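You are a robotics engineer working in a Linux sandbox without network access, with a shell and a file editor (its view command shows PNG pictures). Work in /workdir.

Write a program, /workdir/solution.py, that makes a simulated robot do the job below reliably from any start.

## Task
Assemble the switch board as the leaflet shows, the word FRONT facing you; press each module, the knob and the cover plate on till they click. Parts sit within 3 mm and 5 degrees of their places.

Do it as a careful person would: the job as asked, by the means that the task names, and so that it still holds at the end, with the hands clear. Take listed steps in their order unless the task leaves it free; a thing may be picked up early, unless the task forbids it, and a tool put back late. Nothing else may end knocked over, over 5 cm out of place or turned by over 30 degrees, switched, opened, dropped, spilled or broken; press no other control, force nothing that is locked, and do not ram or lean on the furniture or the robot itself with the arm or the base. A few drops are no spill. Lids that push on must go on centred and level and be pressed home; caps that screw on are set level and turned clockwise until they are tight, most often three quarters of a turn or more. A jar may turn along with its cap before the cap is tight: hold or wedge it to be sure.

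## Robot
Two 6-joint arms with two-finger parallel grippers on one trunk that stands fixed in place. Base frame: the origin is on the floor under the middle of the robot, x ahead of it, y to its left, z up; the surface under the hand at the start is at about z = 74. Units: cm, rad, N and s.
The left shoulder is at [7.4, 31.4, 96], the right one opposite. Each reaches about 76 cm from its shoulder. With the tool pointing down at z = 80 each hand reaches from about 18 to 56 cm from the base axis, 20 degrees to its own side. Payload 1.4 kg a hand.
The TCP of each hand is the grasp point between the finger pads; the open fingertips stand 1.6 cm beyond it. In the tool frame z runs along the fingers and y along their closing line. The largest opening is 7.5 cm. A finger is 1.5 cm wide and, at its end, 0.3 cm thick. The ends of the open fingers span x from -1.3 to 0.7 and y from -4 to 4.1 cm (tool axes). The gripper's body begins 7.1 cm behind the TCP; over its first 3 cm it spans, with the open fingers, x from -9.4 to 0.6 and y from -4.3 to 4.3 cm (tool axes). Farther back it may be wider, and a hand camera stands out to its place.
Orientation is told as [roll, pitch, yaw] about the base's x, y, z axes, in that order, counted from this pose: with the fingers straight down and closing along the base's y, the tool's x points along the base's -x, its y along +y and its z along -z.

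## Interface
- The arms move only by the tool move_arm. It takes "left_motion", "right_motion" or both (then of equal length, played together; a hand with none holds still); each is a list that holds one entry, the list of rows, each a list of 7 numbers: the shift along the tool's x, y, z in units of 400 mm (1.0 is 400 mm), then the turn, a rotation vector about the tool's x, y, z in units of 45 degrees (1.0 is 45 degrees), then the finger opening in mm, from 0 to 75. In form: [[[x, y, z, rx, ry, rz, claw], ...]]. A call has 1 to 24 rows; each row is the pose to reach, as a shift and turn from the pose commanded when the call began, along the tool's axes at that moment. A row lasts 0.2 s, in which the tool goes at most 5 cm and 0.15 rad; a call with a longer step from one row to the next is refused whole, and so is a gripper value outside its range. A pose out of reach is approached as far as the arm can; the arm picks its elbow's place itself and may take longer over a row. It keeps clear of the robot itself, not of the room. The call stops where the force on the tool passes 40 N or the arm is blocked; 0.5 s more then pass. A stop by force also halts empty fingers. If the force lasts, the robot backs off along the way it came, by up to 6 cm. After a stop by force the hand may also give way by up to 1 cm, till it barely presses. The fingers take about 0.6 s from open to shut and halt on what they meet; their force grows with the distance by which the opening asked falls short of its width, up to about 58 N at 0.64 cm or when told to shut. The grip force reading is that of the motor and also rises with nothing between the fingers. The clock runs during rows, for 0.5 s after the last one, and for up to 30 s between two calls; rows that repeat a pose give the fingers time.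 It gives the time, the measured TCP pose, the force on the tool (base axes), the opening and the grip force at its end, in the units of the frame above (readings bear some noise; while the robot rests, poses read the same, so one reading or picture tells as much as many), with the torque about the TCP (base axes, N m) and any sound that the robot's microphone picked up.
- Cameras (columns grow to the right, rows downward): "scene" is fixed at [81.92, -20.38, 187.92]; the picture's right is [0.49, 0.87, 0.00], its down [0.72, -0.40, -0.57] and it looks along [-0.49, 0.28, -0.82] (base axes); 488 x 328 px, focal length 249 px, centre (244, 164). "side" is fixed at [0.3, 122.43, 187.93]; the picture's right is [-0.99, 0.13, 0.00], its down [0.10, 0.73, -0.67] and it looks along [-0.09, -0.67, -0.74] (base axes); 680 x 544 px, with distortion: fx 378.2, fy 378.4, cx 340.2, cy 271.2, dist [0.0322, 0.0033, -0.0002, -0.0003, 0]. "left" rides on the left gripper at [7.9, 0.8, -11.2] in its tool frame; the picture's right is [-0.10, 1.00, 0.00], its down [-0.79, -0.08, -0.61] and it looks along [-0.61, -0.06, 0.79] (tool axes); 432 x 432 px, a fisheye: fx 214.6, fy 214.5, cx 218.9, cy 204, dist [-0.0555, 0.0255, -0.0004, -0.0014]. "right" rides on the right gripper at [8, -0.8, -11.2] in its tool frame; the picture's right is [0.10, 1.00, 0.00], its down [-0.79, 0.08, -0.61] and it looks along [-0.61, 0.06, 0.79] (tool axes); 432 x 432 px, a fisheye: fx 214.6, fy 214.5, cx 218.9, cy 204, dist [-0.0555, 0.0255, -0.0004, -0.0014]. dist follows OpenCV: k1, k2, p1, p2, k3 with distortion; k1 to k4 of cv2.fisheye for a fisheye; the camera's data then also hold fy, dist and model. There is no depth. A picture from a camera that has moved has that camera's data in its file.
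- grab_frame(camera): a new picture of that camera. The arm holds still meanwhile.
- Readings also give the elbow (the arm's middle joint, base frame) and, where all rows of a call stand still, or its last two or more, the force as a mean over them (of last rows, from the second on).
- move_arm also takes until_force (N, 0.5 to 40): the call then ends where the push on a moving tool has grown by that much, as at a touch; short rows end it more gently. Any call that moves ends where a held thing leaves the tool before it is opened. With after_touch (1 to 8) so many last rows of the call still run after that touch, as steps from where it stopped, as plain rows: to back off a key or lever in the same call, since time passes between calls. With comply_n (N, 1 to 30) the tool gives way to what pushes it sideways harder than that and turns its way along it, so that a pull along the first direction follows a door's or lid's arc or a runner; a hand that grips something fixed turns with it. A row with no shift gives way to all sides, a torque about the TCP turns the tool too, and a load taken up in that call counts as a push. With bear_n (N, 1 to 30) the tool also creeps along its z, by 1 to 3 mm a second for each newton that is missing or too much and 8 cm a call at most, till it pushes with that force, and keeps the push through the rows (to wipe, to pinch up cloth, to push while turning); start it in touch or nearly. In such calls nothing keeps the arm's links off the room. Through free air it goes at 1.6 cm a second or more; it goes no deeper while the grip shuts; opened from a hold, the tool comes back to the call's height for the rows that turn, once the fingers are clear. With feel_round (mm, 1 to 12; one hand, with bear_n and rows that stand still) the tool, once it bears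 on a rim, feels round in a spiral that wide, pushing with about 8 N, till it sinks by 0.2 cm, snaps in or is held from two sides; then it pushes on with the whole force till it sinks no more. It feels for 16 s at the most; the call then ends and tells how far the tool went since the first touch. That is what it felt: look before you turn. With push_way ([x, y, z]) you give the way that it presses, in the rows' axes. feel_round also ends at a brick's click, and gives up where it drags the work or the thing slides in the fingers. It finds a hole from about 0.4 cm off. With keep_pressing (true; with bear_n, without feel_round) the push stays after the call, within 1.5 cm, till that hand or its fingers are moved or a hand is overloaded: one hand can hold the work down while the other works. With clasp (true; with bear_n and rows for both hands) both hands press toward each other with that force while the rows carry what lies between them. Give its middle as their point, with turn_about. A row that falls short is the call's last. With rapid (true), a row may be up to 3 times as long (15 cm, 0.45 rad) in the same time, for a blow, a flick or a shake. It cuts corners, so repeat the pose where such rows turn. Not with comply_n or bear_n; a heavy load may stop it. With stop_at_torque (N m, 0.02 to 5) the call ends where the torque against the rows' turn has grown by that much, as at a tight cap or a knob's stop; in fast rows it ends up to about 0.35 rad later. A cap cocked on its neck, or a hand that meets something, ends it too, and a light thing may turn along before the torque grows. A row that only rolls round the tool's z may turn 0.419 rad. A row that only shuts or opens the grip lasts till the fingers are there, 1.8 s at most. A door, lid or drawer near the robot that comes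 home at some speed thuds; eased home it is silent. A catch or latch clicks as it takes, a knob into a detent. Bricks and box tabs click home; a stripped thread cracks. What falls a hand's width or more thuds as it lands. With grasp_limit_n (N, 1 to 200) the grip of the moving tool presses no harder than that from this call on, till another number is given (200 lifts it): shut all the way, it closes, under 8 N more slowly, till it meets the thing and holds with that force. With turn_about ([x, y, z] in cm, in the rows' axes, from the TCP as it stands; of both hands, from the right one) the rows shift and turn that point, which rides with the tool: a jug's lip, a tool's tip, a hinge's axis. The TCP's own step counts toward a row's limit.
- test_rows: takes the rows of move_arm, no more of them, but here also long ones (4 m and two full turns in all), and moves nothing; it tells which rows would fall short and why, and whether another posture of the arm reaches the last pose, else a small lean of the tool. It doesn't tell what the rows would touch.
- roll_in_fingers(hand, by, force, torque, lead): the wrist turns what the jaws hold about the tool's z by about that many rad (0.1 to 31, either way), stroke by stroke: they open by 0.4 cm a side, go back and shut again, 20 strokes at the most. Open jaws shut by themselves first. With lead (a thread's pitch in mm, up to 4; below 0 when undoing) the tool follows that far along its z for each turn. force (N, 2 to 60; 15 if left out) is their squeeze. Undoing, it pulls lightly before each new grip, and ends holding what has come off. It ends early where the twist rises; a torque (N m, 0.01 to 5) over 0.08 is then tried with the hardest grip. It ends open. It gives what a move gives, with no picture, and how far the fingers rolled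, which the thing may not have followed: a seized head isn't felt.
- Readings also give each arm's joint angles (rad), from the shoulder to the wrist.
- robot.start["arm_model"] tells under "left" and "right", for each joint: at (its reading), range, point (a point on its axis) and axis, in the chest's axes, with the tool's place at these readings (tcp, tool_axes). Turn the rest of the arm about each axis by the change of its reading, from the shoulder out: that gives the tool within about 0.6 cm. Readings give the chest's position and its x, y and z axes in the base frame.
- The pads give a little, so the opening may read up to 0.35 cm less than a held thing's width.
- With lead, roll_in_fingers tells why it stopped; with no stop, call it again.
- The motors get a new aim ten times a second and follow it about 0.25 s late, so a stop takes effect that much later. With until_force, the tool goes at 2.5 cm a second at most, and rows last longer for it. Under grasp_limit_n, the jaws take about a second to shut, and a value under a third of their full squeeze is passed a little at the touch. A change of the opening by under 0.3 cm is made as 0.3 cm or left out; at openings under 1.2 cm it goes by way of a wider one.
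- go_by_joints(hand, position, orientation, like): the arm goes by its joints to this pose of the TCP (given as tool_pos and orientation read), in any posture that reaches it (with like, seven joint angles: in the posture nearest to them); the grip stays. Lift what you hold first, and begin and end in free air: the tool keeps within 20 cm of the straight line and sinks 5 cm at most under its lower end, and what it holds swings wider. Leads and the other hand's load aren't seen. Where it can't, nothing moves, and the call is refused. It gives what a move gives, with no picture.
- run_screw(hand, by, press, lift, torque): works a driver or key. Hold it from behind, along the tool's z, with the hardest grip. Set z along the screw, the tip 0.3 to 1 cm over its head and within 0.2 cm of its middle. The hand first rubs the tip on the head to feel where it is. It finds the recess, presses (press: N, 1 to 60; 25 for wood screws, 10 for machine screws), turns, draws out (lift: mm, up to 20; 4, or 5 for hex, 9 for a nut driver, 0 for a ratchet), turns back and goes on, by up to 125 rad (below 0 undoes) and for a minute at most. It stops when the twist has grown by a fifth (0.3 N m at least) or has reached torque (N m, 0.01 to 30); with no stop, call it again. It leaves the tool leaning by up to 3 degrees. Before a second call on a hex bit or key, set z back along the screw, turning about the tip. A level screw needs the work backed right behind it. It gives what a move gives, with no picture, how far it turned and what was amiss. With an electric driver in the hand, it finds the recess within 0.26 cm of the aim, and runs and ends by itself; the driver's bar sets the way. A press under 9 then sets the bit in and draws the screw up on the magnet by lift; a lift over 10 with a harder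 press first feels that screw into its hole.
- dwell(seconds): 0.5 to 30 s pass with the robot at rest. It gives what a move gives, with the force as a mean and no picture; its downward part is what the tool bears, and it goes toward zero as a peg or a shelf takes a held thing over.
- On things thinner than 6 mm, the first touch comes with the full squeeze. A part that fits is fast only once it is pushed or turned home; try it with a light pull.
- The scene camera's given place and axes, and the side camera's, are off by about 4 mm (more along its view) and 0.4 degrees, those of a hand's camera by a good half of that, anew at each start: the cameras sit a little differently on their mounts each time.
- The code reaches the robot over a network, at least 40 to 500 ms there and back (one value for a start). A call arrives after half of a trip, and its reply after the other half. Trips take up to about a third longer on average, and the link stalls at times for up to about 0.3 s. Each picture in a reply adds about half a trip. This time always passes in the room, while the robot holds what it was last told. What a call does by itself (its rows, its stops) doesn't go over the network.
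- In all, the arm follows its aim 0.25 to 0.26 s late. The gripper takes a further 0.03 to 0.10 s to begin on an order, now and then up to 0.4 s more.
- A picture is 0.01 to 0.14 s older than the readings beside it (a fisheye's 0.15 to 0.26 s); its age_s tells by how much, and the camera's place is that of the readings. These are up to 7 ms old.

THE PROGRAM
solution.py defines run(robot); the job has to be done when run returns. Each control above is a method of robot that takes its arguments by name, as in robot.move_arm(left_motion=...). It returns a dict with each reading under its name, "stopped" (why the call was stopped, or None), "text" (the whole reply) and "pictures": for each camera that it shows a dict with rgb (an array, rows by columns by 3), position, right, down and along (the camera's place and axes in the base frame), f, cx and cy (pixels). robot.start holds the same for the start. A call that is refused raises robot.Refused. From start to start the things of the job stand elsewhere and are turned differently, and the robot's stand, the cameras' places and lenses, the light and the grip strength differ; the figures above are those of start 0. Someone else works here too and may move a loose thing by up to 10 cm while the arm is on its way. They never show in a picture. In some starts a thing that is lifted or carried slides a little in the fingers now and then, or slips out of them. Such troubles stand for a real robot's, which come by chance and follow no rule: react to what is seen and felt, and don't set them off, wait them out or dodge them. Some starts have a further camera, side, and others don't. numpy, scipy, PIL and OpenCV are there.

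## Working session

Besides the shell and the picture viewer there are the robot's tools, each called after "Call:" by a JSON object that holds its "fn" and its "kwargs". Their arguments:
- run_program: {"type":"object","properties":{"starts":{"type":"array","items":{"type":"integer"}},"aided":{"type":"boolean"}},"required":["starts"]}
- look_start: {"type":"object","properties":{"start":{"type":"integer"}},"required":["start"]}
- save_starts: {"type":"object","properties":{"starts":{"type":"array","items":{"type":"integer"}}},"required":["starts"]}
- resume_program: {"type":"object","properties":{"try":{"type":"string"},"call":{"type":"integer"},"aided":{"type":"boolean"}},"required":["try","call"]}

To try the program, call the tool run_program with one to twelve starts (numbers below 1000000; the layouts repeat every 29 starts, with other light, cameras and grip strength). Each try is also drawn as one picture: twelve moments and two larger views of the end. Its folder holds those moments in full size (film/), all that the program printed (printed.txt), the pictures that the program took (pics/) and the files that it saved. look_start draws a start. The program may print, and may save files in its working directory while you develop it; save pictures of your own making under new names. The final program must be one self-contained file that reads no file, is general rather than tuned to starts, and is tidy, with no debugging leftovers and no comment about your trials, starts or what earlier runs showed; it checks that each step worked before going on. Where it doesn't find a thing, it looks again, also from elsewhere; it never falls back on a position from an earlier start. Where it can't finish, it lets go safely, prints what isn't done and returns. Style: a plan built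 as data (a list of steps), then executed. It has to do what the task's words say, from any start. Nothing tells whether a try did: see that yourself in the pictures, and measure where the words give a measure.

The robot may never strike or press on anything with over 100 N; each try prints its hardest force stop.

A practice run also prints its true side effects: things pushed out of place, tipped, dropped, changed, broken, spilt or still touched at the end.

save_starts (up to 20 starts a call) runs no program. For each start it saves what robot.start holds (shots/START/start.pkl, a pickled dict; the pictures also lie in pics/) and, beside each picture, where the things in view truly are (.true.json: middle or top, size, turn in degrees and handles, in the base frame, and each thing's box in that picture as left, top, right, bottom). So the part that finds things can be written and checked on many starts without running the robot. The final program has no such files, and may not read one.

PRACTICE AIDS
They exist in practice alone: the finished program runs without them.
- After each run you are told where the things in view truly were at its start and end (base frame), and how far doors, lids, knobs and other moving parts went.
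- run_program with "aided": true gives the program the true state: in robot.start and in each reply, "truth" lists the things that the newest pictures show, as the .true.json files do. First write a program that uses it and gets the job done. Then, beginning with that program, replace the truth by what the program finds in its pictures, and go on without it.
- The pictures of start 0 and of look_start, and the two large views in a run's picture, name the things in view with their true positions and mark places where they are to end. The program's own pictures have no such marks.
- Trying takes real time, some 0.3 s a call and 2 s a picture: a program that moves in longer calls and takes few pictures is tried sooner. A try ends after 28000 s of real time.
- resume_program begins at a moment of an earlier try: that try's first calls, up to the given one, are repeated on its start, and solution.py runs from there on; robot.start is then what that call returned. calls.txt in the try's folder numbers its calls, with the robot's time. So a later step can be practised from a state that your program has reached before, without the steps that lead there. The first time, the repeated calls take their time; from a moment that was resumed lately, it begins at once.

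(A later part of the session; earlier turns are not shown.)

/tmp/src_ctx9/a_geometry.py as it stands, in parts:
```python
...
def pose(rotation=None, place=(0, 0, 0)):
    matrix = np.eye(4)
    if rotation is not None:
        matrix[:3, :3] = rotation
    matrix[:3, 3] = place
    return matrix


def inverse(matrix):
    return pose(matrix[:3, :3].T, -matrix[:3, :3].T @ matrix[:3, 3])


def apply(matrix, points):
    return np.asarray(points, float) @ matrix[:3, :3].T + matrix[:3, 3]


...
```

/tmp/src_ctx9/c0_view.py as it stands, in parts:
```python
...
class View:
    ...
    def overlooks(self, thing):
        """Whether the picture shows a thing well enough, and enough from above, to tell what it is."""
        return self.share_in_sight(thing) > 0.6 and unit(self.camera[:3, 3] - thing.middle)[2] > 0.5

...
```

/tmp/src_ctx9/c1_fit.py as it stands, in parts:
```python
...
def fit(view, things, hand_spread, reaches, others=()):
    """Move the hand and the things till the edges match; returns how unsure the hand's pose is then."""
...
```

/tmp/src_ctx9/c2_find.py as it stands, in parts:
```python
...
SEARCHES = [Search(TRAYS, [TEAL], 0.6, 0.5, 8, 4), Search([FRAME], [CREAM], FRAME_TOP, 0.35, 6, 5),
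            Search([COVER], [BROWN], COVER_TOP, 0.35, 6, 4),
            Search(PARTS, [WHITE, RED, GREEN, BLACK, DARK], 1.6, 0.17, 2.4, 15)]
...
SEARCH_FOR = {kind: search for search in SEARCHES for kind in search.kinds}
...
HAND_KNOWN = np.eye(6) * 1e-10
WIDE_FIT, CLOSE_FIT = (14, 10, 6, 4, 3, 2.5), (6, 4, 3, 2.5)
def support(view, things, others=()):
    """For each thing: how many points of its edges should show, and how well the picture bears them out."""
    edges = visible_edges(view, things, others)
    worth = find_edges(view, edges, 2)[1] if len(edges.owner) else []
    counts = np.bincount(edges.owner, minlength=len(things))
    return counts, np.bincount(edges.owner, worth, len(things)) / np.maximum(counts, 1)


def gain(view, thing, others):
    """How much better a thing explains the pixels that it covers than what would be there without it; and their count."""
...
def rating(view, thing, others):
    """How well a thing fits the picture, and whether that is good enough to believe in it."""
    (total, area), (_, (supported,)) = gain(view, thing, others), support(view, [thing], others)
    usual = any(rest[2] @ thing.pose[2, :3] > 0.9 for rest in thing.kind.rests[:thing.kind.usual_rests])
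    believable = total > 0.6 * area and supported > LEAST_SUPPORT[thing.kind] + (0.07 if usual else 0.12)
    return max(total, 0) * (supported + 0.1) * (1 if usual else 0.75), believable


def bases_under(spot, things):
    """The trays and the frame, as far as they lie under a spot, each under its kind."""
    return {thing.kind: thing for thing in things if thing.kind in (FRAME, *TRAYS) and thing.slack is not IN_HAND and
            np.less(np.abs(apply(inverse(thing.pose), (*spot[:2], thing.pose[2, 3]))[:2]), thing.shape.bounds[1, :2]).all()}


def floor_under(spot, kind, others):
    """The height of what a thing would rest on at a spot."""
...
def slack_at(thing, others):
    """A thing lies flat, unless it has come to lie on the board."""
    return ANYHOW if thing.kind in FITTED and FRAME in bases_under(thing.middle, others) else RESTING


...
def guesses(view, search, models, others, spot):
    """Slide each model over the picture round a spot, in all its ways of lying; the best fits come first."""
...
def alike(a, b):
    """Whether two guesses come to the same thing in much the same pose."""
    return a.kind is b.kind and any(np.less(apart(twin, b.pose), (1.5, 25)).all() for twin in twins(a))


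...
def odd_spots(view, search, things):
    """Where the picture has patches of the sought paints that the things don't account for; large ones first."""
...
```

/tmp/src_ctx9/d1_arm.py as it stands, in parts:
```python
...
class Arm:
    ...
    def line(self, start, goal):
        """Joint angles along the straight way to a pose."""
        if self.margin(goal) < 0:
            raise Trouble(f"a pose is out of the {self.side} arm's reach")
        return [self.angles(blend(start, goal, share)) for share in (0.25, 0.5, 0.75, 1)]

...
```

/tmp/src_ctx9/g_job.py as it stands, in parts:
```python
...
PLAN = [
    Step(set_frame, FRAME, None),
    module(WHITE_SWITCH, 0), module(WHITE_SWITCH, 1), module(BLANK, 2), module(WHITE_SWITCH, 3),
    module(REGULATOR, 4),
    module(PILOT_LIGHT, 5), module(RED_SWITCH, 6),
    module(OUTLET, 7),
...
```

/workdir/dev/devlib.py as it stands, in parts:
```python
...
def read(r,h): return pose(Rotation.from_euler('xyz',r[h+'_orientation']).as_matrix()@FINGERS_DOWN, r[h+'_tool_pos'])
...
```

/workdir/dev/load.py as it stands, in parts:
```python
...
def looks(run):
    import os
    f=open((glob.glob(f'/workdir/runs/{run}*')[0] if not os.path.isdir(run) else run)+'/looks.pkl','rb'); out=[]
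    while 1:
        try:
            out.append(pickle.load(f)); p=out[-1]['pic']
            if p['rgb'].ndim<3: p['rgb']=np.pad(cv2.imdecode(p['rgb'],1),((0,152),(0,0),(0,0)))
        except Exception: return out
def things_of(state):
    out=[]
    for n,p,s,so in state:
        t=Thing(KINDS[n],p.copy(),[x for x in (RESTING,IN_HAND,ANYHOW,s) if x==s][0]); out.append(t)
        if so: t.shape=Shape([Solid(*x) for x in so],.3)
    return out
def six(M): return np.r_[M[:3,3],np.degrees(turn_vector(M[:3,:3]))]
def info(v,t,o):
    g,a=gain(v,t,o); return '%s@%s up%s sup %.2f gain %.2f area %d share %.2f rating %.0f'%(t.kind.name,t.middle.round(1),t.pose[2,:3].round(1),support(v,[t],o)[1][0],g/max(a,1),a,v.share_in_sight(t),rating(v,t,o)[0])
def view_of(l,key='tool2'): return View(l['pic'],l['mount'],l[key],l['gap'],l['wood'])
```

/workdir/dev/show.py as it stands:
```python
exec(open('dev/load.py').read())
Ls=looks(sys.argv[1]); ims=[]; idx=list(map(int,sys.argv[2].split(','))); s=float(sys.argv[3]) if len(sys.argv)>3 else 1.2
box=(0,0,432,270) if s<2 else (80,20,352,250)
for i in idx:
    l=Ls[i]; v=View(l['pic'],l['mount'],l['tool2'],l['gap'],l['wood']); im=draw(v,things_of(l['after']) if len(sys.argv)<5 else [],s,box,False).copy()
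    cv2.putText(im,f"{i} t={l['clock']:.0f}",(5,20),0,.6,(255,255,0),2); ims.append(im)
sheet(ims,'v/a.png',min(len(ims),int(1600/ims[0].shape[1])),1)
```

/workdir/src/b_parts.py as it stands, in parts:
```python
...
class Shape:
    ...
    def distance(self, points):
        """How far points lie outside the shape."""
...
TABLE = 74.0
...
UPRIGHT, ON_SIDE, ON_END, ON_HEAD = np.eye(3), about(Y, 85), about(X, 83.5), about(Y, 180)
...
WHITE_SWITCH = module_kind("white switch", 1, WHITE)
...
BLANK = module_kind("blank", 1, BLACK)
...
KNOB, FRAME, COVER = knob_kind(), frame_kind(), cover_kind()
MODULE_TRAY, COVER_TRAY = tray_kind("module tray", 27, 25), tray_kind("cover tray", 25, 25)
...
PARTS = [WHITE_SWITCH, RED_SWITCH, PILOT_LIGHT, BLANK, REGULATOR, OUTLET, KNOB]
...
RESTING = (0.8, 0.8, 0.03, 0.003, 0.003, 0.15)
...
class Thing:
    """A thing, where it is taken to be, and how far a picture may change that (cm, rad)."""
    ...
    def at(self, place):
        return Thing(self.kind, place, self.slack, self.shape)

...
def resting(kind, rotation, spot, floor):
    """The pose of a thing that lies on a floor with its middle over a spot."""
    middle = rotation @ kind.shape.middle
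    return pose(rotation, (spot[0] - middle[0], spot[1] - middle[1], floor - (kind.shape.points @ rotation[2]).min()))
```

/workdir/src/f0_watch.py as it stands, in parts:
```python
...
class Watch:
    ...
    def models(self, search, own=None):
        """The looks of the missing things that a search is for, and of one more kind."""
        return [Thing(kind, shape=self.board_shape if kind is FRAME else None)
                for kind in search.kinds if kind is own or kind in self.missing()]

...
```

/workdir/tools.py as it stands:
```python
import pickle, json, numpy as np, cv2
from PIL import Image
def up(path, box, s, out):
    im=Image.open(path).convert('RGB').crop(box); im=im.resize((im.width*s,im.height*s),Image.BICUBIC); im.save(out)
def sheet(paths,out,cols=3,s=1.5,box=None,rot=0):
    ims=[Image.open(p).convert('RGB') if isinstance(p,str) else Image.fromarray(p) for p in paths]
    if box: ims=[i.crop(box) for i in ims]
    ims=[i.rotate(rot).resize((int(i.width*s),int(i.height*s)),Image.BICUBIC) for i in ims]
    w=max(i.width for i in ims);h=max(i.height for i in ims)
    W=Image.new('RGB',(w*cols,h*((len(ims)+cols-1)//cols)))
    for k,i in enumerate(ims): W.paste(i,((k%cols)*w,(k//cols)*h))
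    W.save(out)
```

View /workdir/v/b.png

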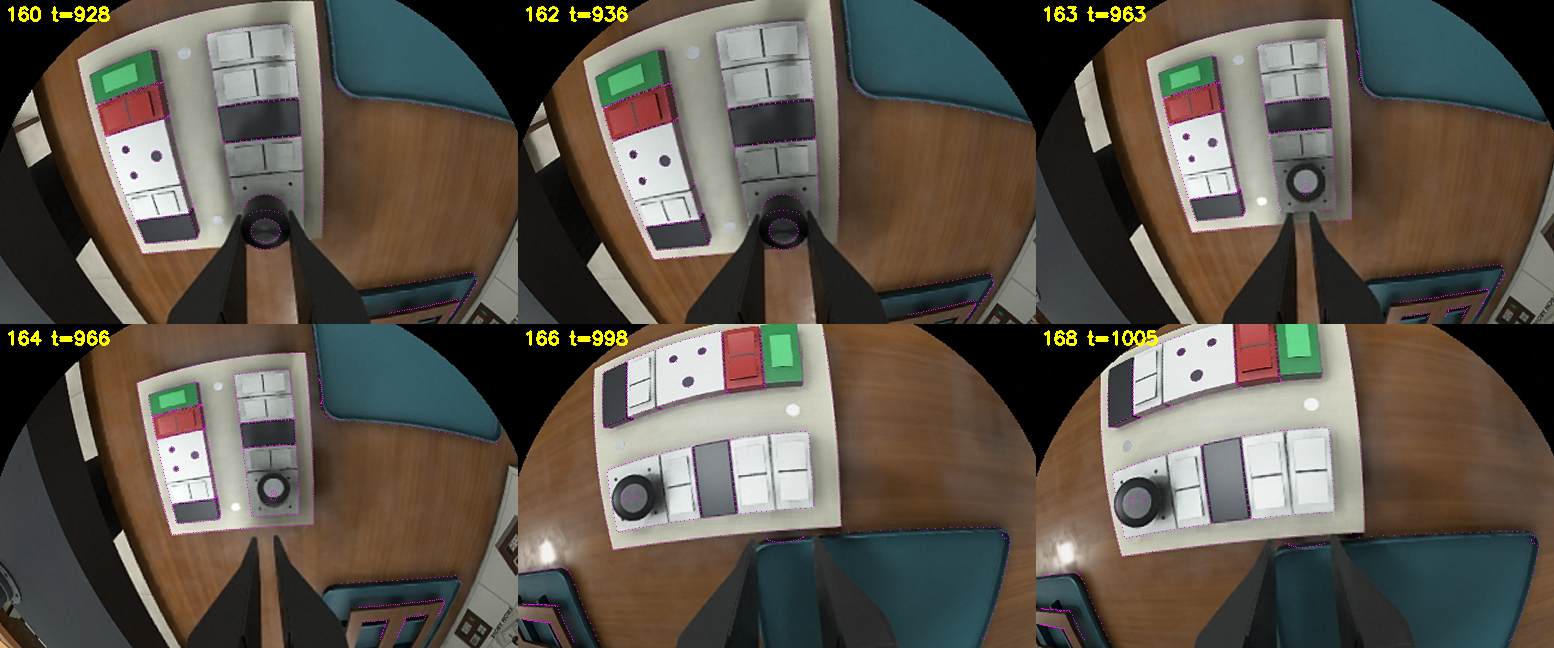

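View /workdir/v/a.png

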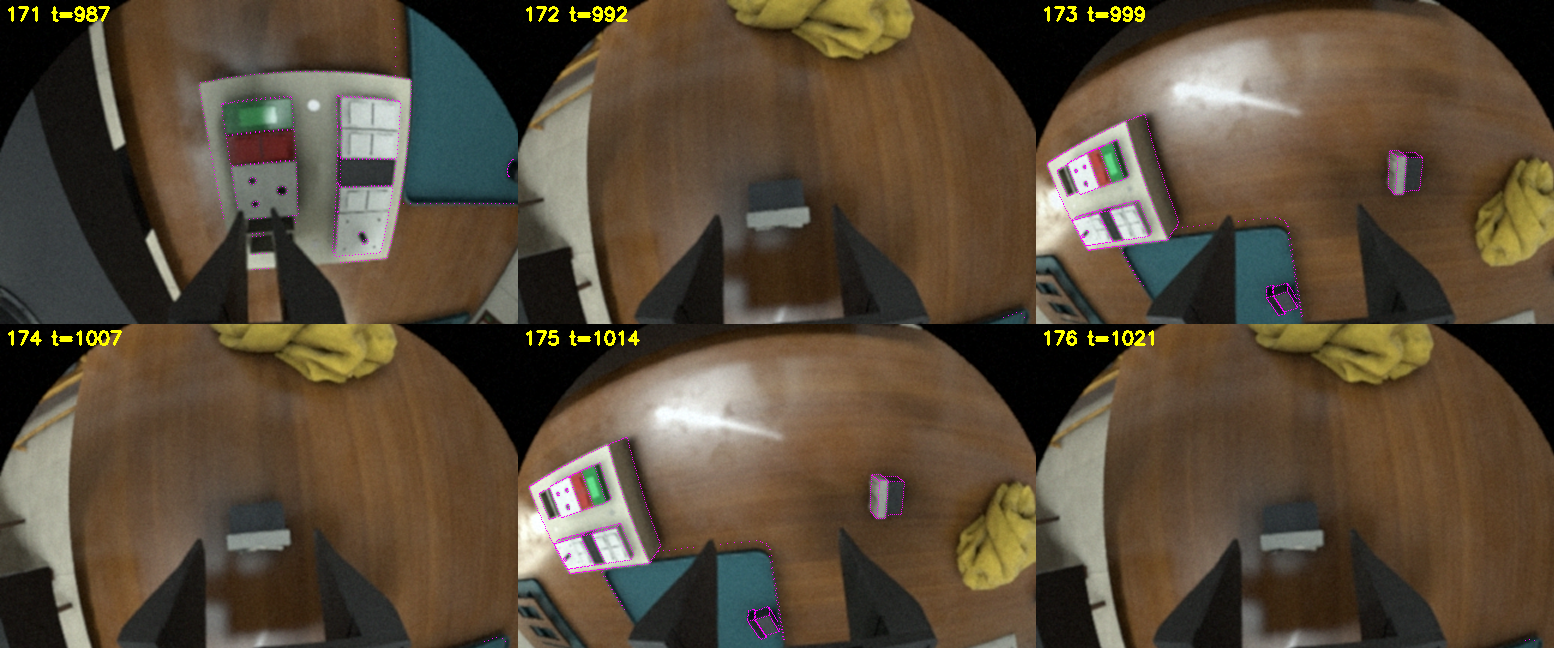

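```bash
cd /workdir; cat src/c1_fit.py; cat > /tmp/t3.py <<'E'
exec(open('/workdir/dev/load.py').read())
np.set_printoptions(suppress=True,precision=2,linewidth=200)
for run,idx,kind in (('055_start318',(163,),KNOB),('055_start314',(172,174,176),WHITE_SWITCH)):
  L=looks(run)
  for i in idx:
    T=things_of(L[i]['before']); t=[t for t in T if t.kind is kind][0]; O=[o for o in T if o is not t]; v=view_of(L[i])
    print(run,i,'before',info(v,t,O),t.slack)
    for k in range(2):
        fit(v,[t],HAND_KNOWN,WIDE_FIT if k else CLOSE_FIT,O); print('   fit',info(v,t,O))
    for g in guesses(v,SEARCH_FOR[kind],[Thing(kind)],O,t.middle)[:2]:
        fit(v,[g],HAND_KNOWN,CLOSE_FIT,O); print('   guess',info(v,g,O))
    for t in things_of(L[i]['after']):
        if t.kind is kind: print('   after',info(v,t,O))
E
python3 /tmp/t3.py; grep -n "" runs/055_start318/calls.txt | sed -n 496,508p | cut -c1-250; grep -h -A1 "knob" runs/055*/log.txt | grep -v pick | head -0; for d in runs/055*; do grep -B3 "MOUNT knob" $d/log.txt | grep -E "press|snap|off#" | cut -c1-100 | tr '\n' '|'; echo; done
```

```text
# ---------------------------------------------------------------- laying the things' edges on a picture

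Edges = namedtuple("Edges", "owner points pixels normals before after")


def visible_edges(view, things, others=()):
    """The edge points of things that the picture should show, with the paints on their two sides."""
    owner = np.concatenate([np.full(len(thing.shape.points), number) for number, thing in enumerate(things)])
    points = np.vstack([thing.shape.points for thing in things])
    poses = [inverse(view.camera) @ thing.pose for thing in things]
    seen = np.vstack([apply(place, thing.shape.points) for place, thing in zip(poses, things)])
    tangents = np.vstack([thing.shape.tangents @ place[:3, :3].T for place, thing in zip(poses, things)])
    pixels = view.project(seen)
    keep = view.shows(pixels) & (np.linalg.norm(seen, axis=1) < SIGHT)
    owner, points, seen, tangents, pixels = (column[keep] for column in (owner, points, seen, tangents, pixels))
    normals = unit(view.project(seen + 0.01 * tangents) - pixels)[:, ::-1] * (1, -1)
    rays = np.vstack([unit(seen), view.rays(pixels - 1.3 * normals), view.rays(pixels + 1.3 * normals)])
    distance, who, paint, face = (column.reshape(3, -1) for column in view.cast([*things, *others], rays))
    crease = (face[1] != face[2]) & (paint[1] <= DARK)
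    keep = (distance[0] > np.linalg.norm(seen, axis=1) - 0.06) & ((paint[1] != paint[2]) | crease)
    keep &= (who[1] == owner) | (who[2] == owner)
    return Edges(*(column[keep] for column in (owner, points, pixels, normals, paint[1], paint[2])))


def find_edges(view, edges, reach):
    """Across each edge, the offset of the likeliest step in the picture, and how well it fits the paints."""
    offsets = np.arange(-reach - 0.5, reach + 0.51, 0.5)
    line = edges.pixels[:, None] + edges.normals[:, None] * offsets[:, None]
    across, along = edges.normals[:, None], (edges.normals[:, ::-1] * (1, -1))[:, None]
    near, far = (sum(sample(view.image, line + side * across + shift * along) for shift in (-1.2, 0, 1.2)) / 3
                 for side in (-1, 1))
    contrast = np.linalg.norm(far - near, axis=2)
    worth = contrast / (contrast + 3 + 0.05 * (near + far).mean(2)) * np.exp(-0.5 * (offsets / reach) ** 2)
    for side, paint in ((-1, edges.before), (1, edges.after)):
        odds = [view.odds[(*view.indices(line + side * step * across), paint[:, None])] for step in (2, 3.2)]
        worth *= (0.1 + np.maximum(odds[0], 0.8 * odds[1])) ** 0.7
    worth = (worth * view.free[view.indices(line)])[:, 1:-1]
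    worth *= (contrast[:, 1:-1] >= contrast[:, :-2]) & (contrast[:, 1:-1] > contrast[:, 2:])
    best, index = worth.argmax(1), np.arange(len(line))
    left, peak, right = (contrast[index, best + step] for step in range(3))
    between = np.clip(0.5 * (left - right) / np.minimum(left - 2 * peak + right, -1e-6), -1, 1)
    return offsets[best + 1] + 0.5 * between, worth[index, best]


def fit(view, things, hand_spread, reaches, others=()):
    """Move the hand and the things till the edges match; returns how unsure the hand's pose is then."""
    expected_tool, expected = view.tool, [thing.pose for thing in things]
    size = 6 * (len(things) + 1)
    for reach in reaches:
        edges = visible_edges(view, things, others)
        if not len(edges.owner):
            return hand_spread
        offsets, worth = find_edges(view, edges, reach)
        targets, scale = edges.pixels + edges.normals * offsets[:, None], max(0.6, reach / 4)
        for _ in range(2):
            poses, to_camera = np.array([thing.pose for thing in things])[edges.owner], inverse(view.camera)
            points = np.einsum("nij,nj->ni", poses[:, :3, :3], edges.points) + poses[:, :3, 3]
            seen = view.project(apply(to_camera, points) + np.vstack([0 * X, 1e-3 * to_camera[:3, :3].T])[:, None])
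            slope = ((seen[1:] - seen[0]) * edges.normals).sum(2).T * 1e3
            miss = ((targets - seen[0]) * edges.normals).sum(1)
            weight = 0.5 * worth / (1 + (miss / scale) ** 2) ** 2 / scale ** 2
            loose = np.array([thing.slack is not IN_HAND for thing in things])[edges.owner]
            rows = np.zeros((len(miss), len(things) + 1, 6))
            rows[:, 0] = -np.c_[slope, np.cross(points - view.tool[:3, 3], slope)] * loose[:, None]
            rows[np.arange(len(miss)), edges.owner + 1] = np.c_[slope, np.cross(points - poses[:, :3, 3], slope)]
            rows = rows.reshape(-1, size)
            priors = block_diag(np.linalg.inv(hand_spread), *(stiffness(thing, view, reach) for thing in things))
            drift = np.concatenate([difference(view.tool, expected_tool),
                                    *(difference(thing.pose, place) for thing, place in zip(things, expected))])
            normal = rows.T @ (rows * weight[:, None]) + priors
            step = np.linalg.solve(normal, rows.T @ (weight * miss) - priors @ drift).reshape(-1, 6)
            moved = nudged(view.tool, step[0])
            carried, view.tool = moved @ inverse(view.tool), moved
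            for number, thing in enumerate(things):
                thing.pose = nudged(thing.pose, step[number + 1])
                if thing.slack is IN_HAND:
                    thing.pose, expected[number] = carried @ thing.pose, carried @ expected[number]
    return np.linalg.inv(normal)[:6, :6]


def stiffness(thing, view, reach):
    """How firmly a thing keeps its pose; in the wide first rounds the scene moves as one."""
    if thing.slack is IN_HAND:
        at_pads = np.kron(np.eye(2), view.tool[:3, :3].T)
        at_pads[:3, 3:] = np.cross(apply(view.tool, PADS) - thing.pose[:3, 3], view.tool[:3, :3].T)
        return at_pads.T / np.square(thing.slack) @ at_pads
    together = thing.slack is RESTING and reach > 8
    return np.diag(1 / np.square(np.minimum(thing.slack, (0.06, 0.06, 1, 1, 1, 0.015)) if together else thing.slack))
055_start318 163 before knob@[35.3  1.7 80.5] up[0. 0. 1.] sup 0.15 gain -0.25 area 809 share 0.85 rating 0 (0.5, 0.5, 0.8, 0.06, 0.06, 0.1)
   fit knob@[35.2  1.7 80.6] up[0. 0. 1.] sup 0.15 gain -0.27 area 816 share 0.84 rating 0
   fit knob@[35.3  2.1 79.5] up[0. 0. 1.] sup 0.56 gain 1.26 area 801 share 1.00 rating 665
   guess knob@[35.2  2.7 79.9] up[-0. -0.  1.] sup 0.81 gain 1.52 area 900 share 1.00 rating 1239
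   guess knob@[35.2  2.5 79.9] up[ 0. -0. -1.] sup 0.73 gain 1.24 area 902 share 1.00 rating 697
   after knob@[39.4 10.9 75.4] up[-1. -0. -0.] sup 0.47 gain 1.12 area 280 share 1.00 rating 134
055_start314 172 before white switch@[34.5 44.2 75. ] up[-1.   0.   0.1] sup 0.12 gain 3.11 area 1746 share 1.00 rating 1168 (0.8, 0.8, 0.03, 0.003, 0.003, 0.15)
   fit white switch@[34.3 44.4 75. ] up[-1.   0.   0.1] sup 0.35 gain 3.46 area 1748 share 1.00 rating 2727
   fit white switch@[34.3 44.4 75. ] up[-1.   0.   0.1] sup 0.35 gain 3.46 area 1749 share 1.00 rating 2735
   guess white switch@[34.3 44.4 75. ] up[-1.  -0.   0.1] sup 0.35 gain 3.46 area 1748 share 1.00 rating 2718
   guess white switch@[34.1 44.4 75. ] up[-1.   0.   0.1] sup 0.18 gain 3.30 area 1753 share 1.00 rating 1595
055_start314 174 before white switch@[34.4 44.  75. ] up[-1.   0.   0.1] sup 0.08 gain 2.92 area 1732 share 1.00 rating 936 (0.8, 0.8, 0.03, 0.003, 0.003, 0.15)
   fit white switch@[34.3 44.3 75. ] up[-1.   0.   0.1] sup 0.20 gain 3.31 area 1730 share 1.00 rating 1716
   fit white switch@[34.3 44.4 75. ] up[-1.  -0.   0.1] sup 0.30 gain 3.46 area 1751 share 1.00 rating 2420
   guess white switch@[34.3 44.4 75. ] up[-1.  -0.   0.1] sup 0.30 gain 3.46 area 1753 share 1.00 rating 2421
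   guess white switch@[34.  44.4 75. ] up[-1.   0.   0.1] sup 0.17 gain 3.20 area 1766 share 1.00 rating 1537
055_start314 176 before white switch@[34.4 44.  75. ] up[-1.   0.   0.1] sup 0.09 gain 2.97 area 1736 share 1.00 rating 974 (0.8, 0.8, 0.03, 0.003, 0.003, 0.15)
   fit white switch@[34.3 44.4 75. ] up[-1.   0.   0.1] sup 0.32 gain 3.47 area 1747 share 1.00 rating 2541
   fit white switch@[34.3 44.4 75. ] up[-1.  -0.   0.1] sup 0.32 gain 3.47 area 1749 share 1.00 rating 2529
   guess white switch@[34.3 44.4 75. ] up[-1.  -0.   0.1] sup 0.32 gain 3.47 area 1749 share 1.00 rating 2549
   guess white switch@[34.  44.5 75. ] up[-1.   0.   0.1] sup 0.23 gain 3.24 area 1763 share 1.00 rating 1903
496:496 943.2 s move_arm
497:497 946.8 s move_arm
498:498 948.5 s move_arm
499:499 950.2 s move_arm
500:500 951.8 s move_arm
501:501 953.5 s move_arm
502:502 955.0 s move_arm
503:503 956.5 s move_arm
504:504 958.0 s move_arm
505:505 959.1 s move_arm
506:506 960.6 s move_arm
507:507 962.7 s move_arm
508:508 962.9 s grab_frame
1136    off#191 [-0.05  0.03  0.18  0.05 -0.33 -0.21] True|1152    call 588 None ['heard: snap'] [-0.9, 0.2, 20.8]|1155 press 1 3 [ 0.25 -0.22  0.02  0.56  0.22 -0.22]|
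1022    off#176 [-0.01  0.05  0.19  0.1  -0.01  0.11] True|1037    call 549 None ['heard: snap'] [-1.7, 0.6, 20.4]|1040 press 1 3 [ 0.39 -0.36  0.3   0.75  0.4  -0.15]|
1203    off#203 [-0.05  0.04  0.13  0.09 -0.07 -0.  ] True|1219    call 617 None ['heard: snap'] [-2.3, 2.1, 20.6]|1222 press 1 3 [ 0.25 -0.17 -0.05  0.26  0.06 -0.08]|
 948    off#148 [-0.06  0.04  0.44  0.53  0.37 -0.08] True| 966    call 469 None ['heard: snap'] [-0.6, -0.6, 20.6]| 968 press 1 3 [ 0.09 -0.32 -0.03  0.7   0.04 -0.14]|

 998    off#194 [ 0.27 -0.04  0.11  0.19 -0.07  0.06] True|1013    call 594 None ['heard: snap'] [-0.1, -2.0, 21.5]|1015 press 1 3 [-0.04 -0.3   0.4   0.24  0.03 -0.09]|
1209    off#219 [ 0.09  0.02  0.18  0.15 -0.29  0.07] True|1224    call 666 None ['heard: snap'] [-0.3, 0.9, 21.1]|1226 press 1 3 [-0.16 -0.23 -0.14  0.27  0.05  0.09]|
1002    off#181 [ 0.05  0.03  0.27  0.24 -0.03 -0.08] True|1018    call 572 None ['heard: snap'] [-1.6, -0.6, 25.8]|1021 press 1 4 [ 0.11 -0.36  0.22  0.08  0.68  0.25]|

 981    off#170 [ 0.09  0.05  0.12 -0.01 -0.21 -0.05] True| 999    call 531 None ['heard: snap'] [-2.1, 1.4, 28.6]|1002 press 1 5 [ 0.15 -0.05 -0.29  0.02  0.14 -0.06]|
1307    off#208 [ 0.05 -0.01  0.35  0.06 -0.02  0.08] True|1325    call 623 None ['heard: snap'] [-0.1, -0.7, 19.5]|1328 press 1 3 [-0.28 -0.16  0.03  0.17  0.06  0.11]|
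1124    off#203 [ 0.12  0.01  0.29 -0.11 -0.19 -0.3 ] True|1137    call 624 None ['heard: snap'] [-2.4, 0.8, 15.5]|1140 press 1 2 [-0.04 -0.04 -0.07  0.14 -0.21  0.06]|
```

```bash
cd /workdir; cat dev/x7.py; grep -n "" runs/055_start318/calls.txt | sed -n 484,497p | cut -c1-250; python3 - <<'E'
exec(open('/workdir/dev/load.py').read())
np.set_printoptions(suppress=True,precision=2,linewidth=200)
L=looks('055_start318')
for i in range(158,165):
    T=things_of(L[i]['after']); b=[t for t in T if t.kind is FRAME][0]; k=[t for t in T if t.kind is KNOB][0]
    print(i,L[i]['call'],'board',six(b.pose)[[0,1,5]],'tool',L[i]['tool2'][:3,3],'reading',L[i]['reading'][:3,3],'knob',six(inverse(b.pose@PLAN[11].place)@k.pose),'gap',L[i]['gap'])
E
python3 dev/show.py 055_start318 160,161,162,163 1.8 raw
```

```text
def run(robot):
    r=robot.grab_frame(camera='right'); T=r['truth']
    print('tool',robot.start['right_tool_pos'],robot.start['right_orientation'],robot.start['right_finger_gap'],robot.start['right_ft_force'])
    for t in T:
        if 'cover plate' in t['name'] or 'frame' in t['name']: print({k:v for k,v in t.items() if k not in ('box','size','handles')})
    cv2.imwrite('p.png',r['pictures']['right']['rgb'][:,:,::-1])
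484:484 921.4 s move_arm
485:485 924.3 s move_arm
486:486 924.5 s grab_frame
487:487 928.1 s move_arm
488:488 928.3 s grab_frame
489:489 931.6 s move_arm
490:490 931.9 s grab_frame
491:491 936.1 s move_arm
492:492 936.3 s grab_frame
493:493 937.6 s move_arm
494:494 939.4 s move_arm
495:495 941.5 s move_arm
496:496 943.2 s move_arm
497:497 946.8 s move_arm
158 483 board [ 31.25   6.12 -90.48] tool [32.52 30.51 80.83] reading [32.58 30.67 80.3 ] knob [-28.84  -2.8   -0.41  -2.24   1.89 150.43] gap 2.56
159 486 board [ 31.26   6.04 -90.77] tool [35.23  2.12 84.48] reading [34.74  2.6  84.42] knob [-0.41  0.13  2.95 -0.35 -0.74  0.8 ] gap 2.56
160 488 board [ 31.33   6.1  -90.58] tool [34.94  1.86 82.63] reading [34.44  2.35 82.55] knob [-0.12 -0.24  1.09 -0.45  0.33 -0.26] gap 2.56
161 490 board [ 31.31   6.08 -90.63] tool [35.11  1.9  82.81] reading [34.59  2.42 82.76] knob [-0.19 -0.03  1.27 -0.2   0.07 -0.08] gap 2.56
162 492 board [ 31.29   6.09 -90.67] tool [35.15  1.79 81.89] reading [34.69  2.28 81.82] knob [-0.07  0.05  0.35  0.34 -0.23 -0.03] gap 2.56
163 508 board [ 31.32   6.13 -90.64] tool [34.96  2.02 86.15] reading [34.44  2.58 86.11] knob [ -9.36   5.04  -3.81  68.29  70.41 -68.87] gap 0.92
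164 510 board [ 31.33   6.11 -90.63] tool [34.88  2.14 89.97] reading [34.31  2.76 89.92] knob [ -9.41   5.12  -3.81  67.88  70.69 -68.42] gap 0.92
```

View /workdir/v/a.png

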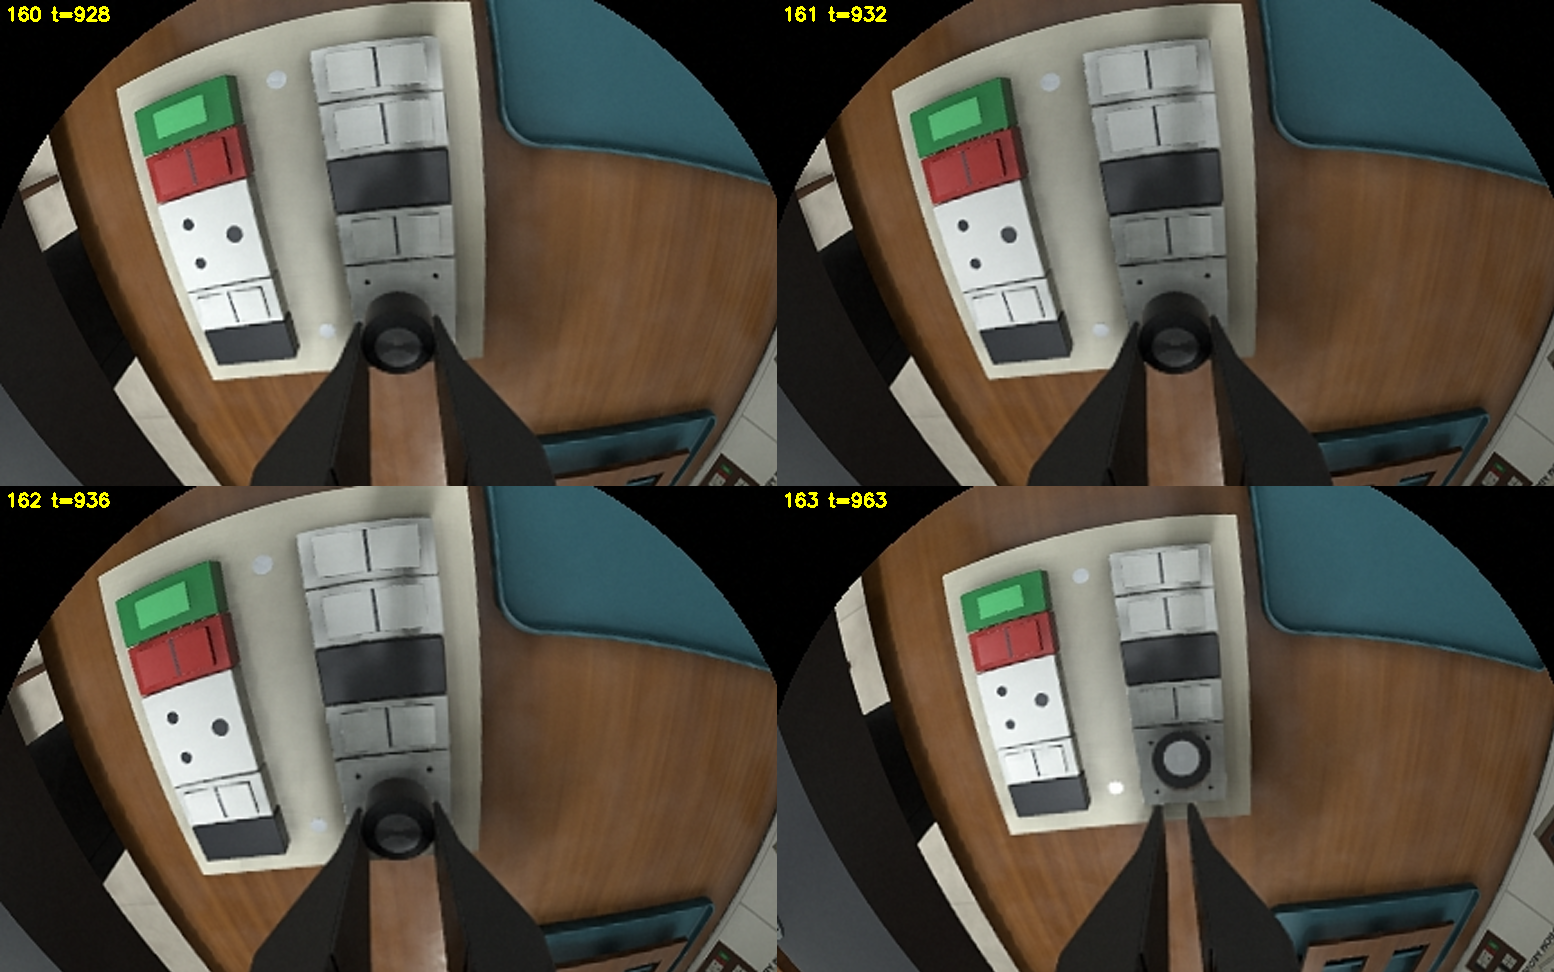

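```bash
cd /workdir; nproc; cat > dev/roc.py <<'E'
import os; os.environ['OMP_NUM_THREADS']=os.environ['OPENBLAS_NUM_THREADS']='1'
exec(open('/workdir/dev/load.py').read())
cv2.setNumThreads(1)
from multiprocessing import Pool
def best_at(v,models,others,spot):
    tried,rated=[],[]
    for guess in guesses(v,SEARCH_FOR[models[0].kind],models,others,spot):
        if any(alike(guess,o) for o in tried): continue
        tried.append(guess.at(guess.pose))
        guess.pose=resting(guess.kind,guess.pose[:3,:3],guess.middle,floor_under(guess.middle,guess.kind,others)); guess.slack=slack_at(guess,others)
        fit(v,[guess],HAND_KNOWN,CLOSE_FIT,others); rated.append((*rating(v,guess,others),guess))
        if len(tried)==4: break
    return max(rated,key=lambda e:e[0])
def row(v,t,O):
    g,a=gain(v,t,O); c,s=support(v,[t],O); alone=gain(v,t,[])[1]
    fr=[o for o in O if o.kind is FRAME]
    pen=min([o.shape.distance(apply(inverse(o.pose),apply(t.pose,t.shape.points))).min() for o in fr]+[9])
    return dict(kind=t.kind.name,gain=g/max(a,1),area=a,vis=a/max(alone,1),sup=s[0],n=c[0],pen=pen,mid=t.middle,up=t.pose[2,:3],ok=rating(v,t,O)[1])
def work(d):
    L=looks(d); out=[]
    for i in range(6,len(L),4):
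        l=L[i]; T=things_of(l['after']); v=view_of(l)
        have=Counter(t.kind.name for t in T)
        if any(have[k]<n for k,n in l['expected'].items()): continue
        for t in T:
            O=[o for o in T if o is not t]
            if t.kind in PARTS and t.slack is RESTING and v.overlooks(t):
                u=t.at(t.pose); fit(v,[u],HAND_KNOWN,CLOSE_FIT,O); r=row(v,u,O)
                if r['n']>.2*len(t.shape.points): out.append(dict(r,run=d,i=i,true=True))
        for spot in odd_spots(v,SEARCHES[3],T)[:3]:
            if COVER_TRAY in bases_under(spot,T) or not v.overlooks(Thing(BLANK,resting(BLANK,UPRIGHT,spot,TABLE))): continue
            for kinds in ([WHITE_SWITCH],[BLANK],[KNOB]):
                t=best_at(v,[Thing(k) for k in kinds],T,spot)[2]
                if v.overlooks(t): out.append(dict(row(v,t,T),run=d,i=i,true=False))
    return out
with Pool(int(sys.argv[2])) as p: R=sum(p.map(work,sorted(glob.glob(f'/workdir/runs/{sys.argv[1]}*')),1),[])
pickle.dump(R,open('/tmp/roc.pkl','wb')); print(len(R))
E
time python3 dev/roc.py 055 $(nproc)
```

```text
2
2511
real	2m51.950s
user	5m25.255s
sys	0m0.977s
```

```bash
cd /workdir; cat > /tmp/t4.py <<'E'
import pickle,numpy as np,cv2
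R=pickle.load(open('/tmp/roc.pkl','rb'))
groups={'colored':['white switch','red switch','pilot light','outlet','fan regulator'],'blank':['blank'],'knob':['knob']}
im=np.full((520,1560,3),255,np.uint8)
for k,(g,names) in enumerate(groups.items()):
    for s in np.arange(0,1.01,.1): cv2.line(im,(k*520,int(500-500*s)),(k*520+500,int(500-500*s)),(220,220,220))
    for x in range(6): cv2.line(im,(k*520+100*x,0),(k*520+100*x,500),(200,200,200))
    for r in R:
        if r['kind'] in names:
            c=(0,150,0) if r['true'] else (0,0,255) if r['pen']>-.5 else (255,0,0)
            cv2.circle(im,(k*520+int(100*np.clip(r['gain'],0,5)),int(500-500*r['sup'])),2,c,-1)
    cv2.putText(im,g,(k*520+10,20),0,.6,(0,0,0))
cv2.imwrite('v/a.png',im)
for r in R:
    if not r['true'] and (r['ok'] or r['gain']>2 and r['sup']>.2): print(r['run'][-3:],r['i'],r['kind'],r['mid'].round(1),'gain %.2f sup %.2f vis %.2f pen %.2f area %d'%(r['gain'],r['sup'],r['vis'],r['pen'],r['area']),r['ok'])
E
python3 /tmp/t4.py | head -60
```

```text
310 34 white switch [70.7 20.4 75.6] gain 2.31 sup 0.27 vis 1.00 pen 9.00 area 870 False
310 118 white switch [71.6 20.3 76.2] gain 3.01 sup 0.20 vis 1.00 pen 9.00 area 818 False
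310 198 white switch [27.3 -6.3 75.6] gain 2.44 sup 0.40 vis 0.98 pen 1.52 area 1466 False
311 82 white switch [ 39.4 -12.1  76.2] gain 2.81 sup 0.40 vis 1.00 pen 8.41 area 380 False
311 126 white switch [31.  26.2 75.6] gain 2.75 sup 0.20 vis 1.00 pen 8.63 area 1626 False
312 6 white switch [ 39.3 -39.9  76.2] gain 2.85 sup 0.28 vis 1.00 pen 9.00 area 635 False
312 18 white switch [65.8 11.1 75.6] gain 2.74 sup 0.44 vis 0.68 pen 9.00 area 418 False
312 22 white switch [39.4 19.7 75.6] gain 2.54 sup 0.50 vis 1.00 pen 2.16 area 2048 True
312 38 white switch [65.1 10.5 76. ] gain 2.56 sup 0.42 vis 0.67 pen 9.00 area 385 False
312 42 white switch [34.6  3.7 79.4] gain 2.22 sup 0.27 vis 0.99 pen -0.33 area 3136 False
312 50 white switch [29.8 27.1 75. ] gain 2.15 sup 0.21 vis 0.89 pen 9.00 area 1948 False
312 50 knob [31.1 27.8 75.3] gain 2.24 sup 0.28 vis 0.93 pen 9.00 area 1054 False
312 66 white switch [66.5 12.3 75.6] gain 2.44 sup 0.31 vis 0.73 pen 9.00 area 1868 False
312 78 knob [39.2  9.8 75.4] gain 1.91 sup 0.38 vis 0.36 pen -0.61 area 315 True
312 90 white switch [66.2  4.4 75.6] gain 2.21 sup 0.22 vis 0.79 pen 9.00 area 455 False
312 94 white switch [39.   7.1 75.6] gain 2.78 sup 0.38 vis 0.45 pen -0.77 area 569 False
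312 94 blank [39.   7.1 75.6] gain 2.74 sup 0.37 vis 0.45 pen -0.77 area 573 True
312 94 knob [39.2  5.7 75.4] gain 2.20 sup 0.42 vis 0.56 pen -0.27 area 326 True
312 166 white switch [38.2 25.6 75.6] gain 2.52 sup 0.23 vis 1.00 pen 8.52 area 1334 False
312 166 white switch [68.5 18.3 75. ] gain 2.51 sup 0.26 vis 0.93 pen 9.00 area 387 False
312 210 white switch [30.6 -5.7 75.6] gain 2.96 sup 0.21 vis 0.95 pen 0.84 area 1142 False
312 210 white switch [31.  -4.4 75.6] gain 3.25 sup 0.23 vis 0.64 pen -0.48 area 902 False
312 218 white switch [30.3 -4.7 75.6] gain 2.95 sup 0.23 vis 0.73 pen -0.16 area 989 False
312 222 white switch [30.7 -5.2 75.6] gain 2.97 sup 0.20 vis 0.80 pen 0.36 area 1390 False
312 222 white switch [30.6 -4.9 75.6] gain 2.94 sup 0.22 vis 0.75 pen 0.07 area 1406 False
312 226 white switch [27.9 -6.1 75.6] gain 2.19 sup 0.22 vis 0.97 pen 1.33 area 1332 False
312 230 white switch [28.9 -5.  75.6] gain 2.29 sup 0.26 vis 0.80 pen 0.22 area 1456 False
312 230 white switch [34.  -2.  79.8] gain 2.21 sup 0.49 vis 0.82 pen 0.17 area 2540 True
313 18 knob [36.1 17.1 75.4] gain 1.33 sup 0.47 vis 1.00 pen 0.21 area 563 True
313 34 blank [44.8 19.8 76. ] gain 0.64 sup 0.38 vis 0.66 pen 5.88 area 1752 True
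313 34 knob [45.1 18.3 75.8] gain 1.90 sup 0.41 vis 0.55 pen 5.11 area 585 True
313 158 white switch [29.2 -3.9 75.6] gain 2.36 sup 0.35 vis 0.78 pen -0.43 area 1540 False
313 162 white switch [31.3 -4.3 75.6] gain 2.21 sup 0.26 vis 0.90 pen 0.06 area 1209 False
314 54 blank [34.2 21.1 75.6] gain 2.22 sup 0.27 vis 0.61 pen 3.13 area 1412 False
314 54 knob [35.  21.6 75.3] gain 3.20 sup 0.22 vis 0.56 pen 4.29 area 621 False
314 70 white switch [72.7  3.8 75. ] gain 2.73 sup 0.20 vis 1.00 pen 9.00 area 531 False
314 82 knob [35.6 21.8 75.4] gain 2.33 sup 0.20 vis 0.71 pen 5.37 area 754 False
315 46 white switch [39.  19.8 75.6] gain 3.20 sup 0.54 vis 1.00 pen 2.50 area 1716 True
315 202 white switch [27.3 -5.2 75.6] gain 3.07 sup 0.25 vis 0.96 pen 0.78 area 1612 False
315 206 white switch [30.1 -4.2 75.6] gain 2.31 sup 0.22 vis 1.00 pen 0.89 area 1491 False
316 22 white switch [40.4 18.  75.6] gain 2.00 sup 0.30 vis 0.93 pen 0.19 area 1436 False
316 50 white switch [42.1 16.4 75.4] gain 1.62 sup 0.55 vis 0.70 pen 0.83 area 1796 True
316 118 white switch [31.2 25.1 75.6] gain 2.65 sup 0.25 vis 0.95 pen 7.61 area 1293 False
316 226 white switch [31.  -6.  75.6] gain 2.29 sup 0.21 vis 0.63 pen 1.16 area 959 False
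316 226 white switch [31.  -6.  75.6] gain 2.31 sup 0.22 vis 0.63 pen 1.12 area 954 False
317 18 white switch [38.8 12.3 75.6] gain 2.21 sup 0.42 vis 0.38 pen -0.84 area 512 False
317 18 blank [38.8 12.3 75.6] gain 2.25 sup 0.44 vis 0.38 pen -0.84 area 511 True
317 18 knob [39.1 13.4 75.4] gain 2.16 sup 0.52 vis 0.45 pen -0.66 area 320 True
317 22 white switch [38.7 12.4 75.6] gain 2.44 sup 0.48 vis 0.37 pen -0.84 area 439 False
317 22 blank [38.7 12.4 75.6] gain 2.50 sup 0.48 vis 0.37 pen -0.84 area 439 True
317 22 knob [39.  13.5 75.3] gain 2.38 sup 0.59 vis 0.43 pen -0.67 area 302 True
317 42 white switch [38.4  9.9 75.6] gain 2.04 sup 0.40 vis 0.35 pen -0.99 area 431 False
317 42 blank [38.1 10.4 75.6] gain 2.11 sup 0.50 vis 0.30 pen -1.15 area 399 True
317 42 knob [38.8 10.8 75.4] gain 2.05 sup 0.53 vis 0.45 pen -0.62 area 288 True
317 50 blank [38.5  8.8 75.6] gain 1.68 sup 0.37 vis 0.40 pen -0.84 area 504 True
317 50 knob [38.7  7.5 75.4] gain 2.28 sup 0.65 vis 0.46 pen -0.37 area 257 True
317 54 knob [39.1 12.5 75.4] gain 1.98 sup 0.64 vis 0.74 pen 0.08 area 459 True
317 74 white switch [38.4  7.1 75.6] gain 2.27 sup 0.43 vis 0.34 pen -0.91 area 480 False
317 74 blank [38.4  7.1 75.6] gain 2.26 sup 0.43 vis 0.34 pen -0.91 area 479 True
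317 74 knob [38.6  6.9 75.4] gain 2.09 sup 0.48 vis 0.39 pen -0.74 area 266 TrueException ignored on flushing sys.stdout:
BrokenPipeError: [Errno 32] Broken pipe
```

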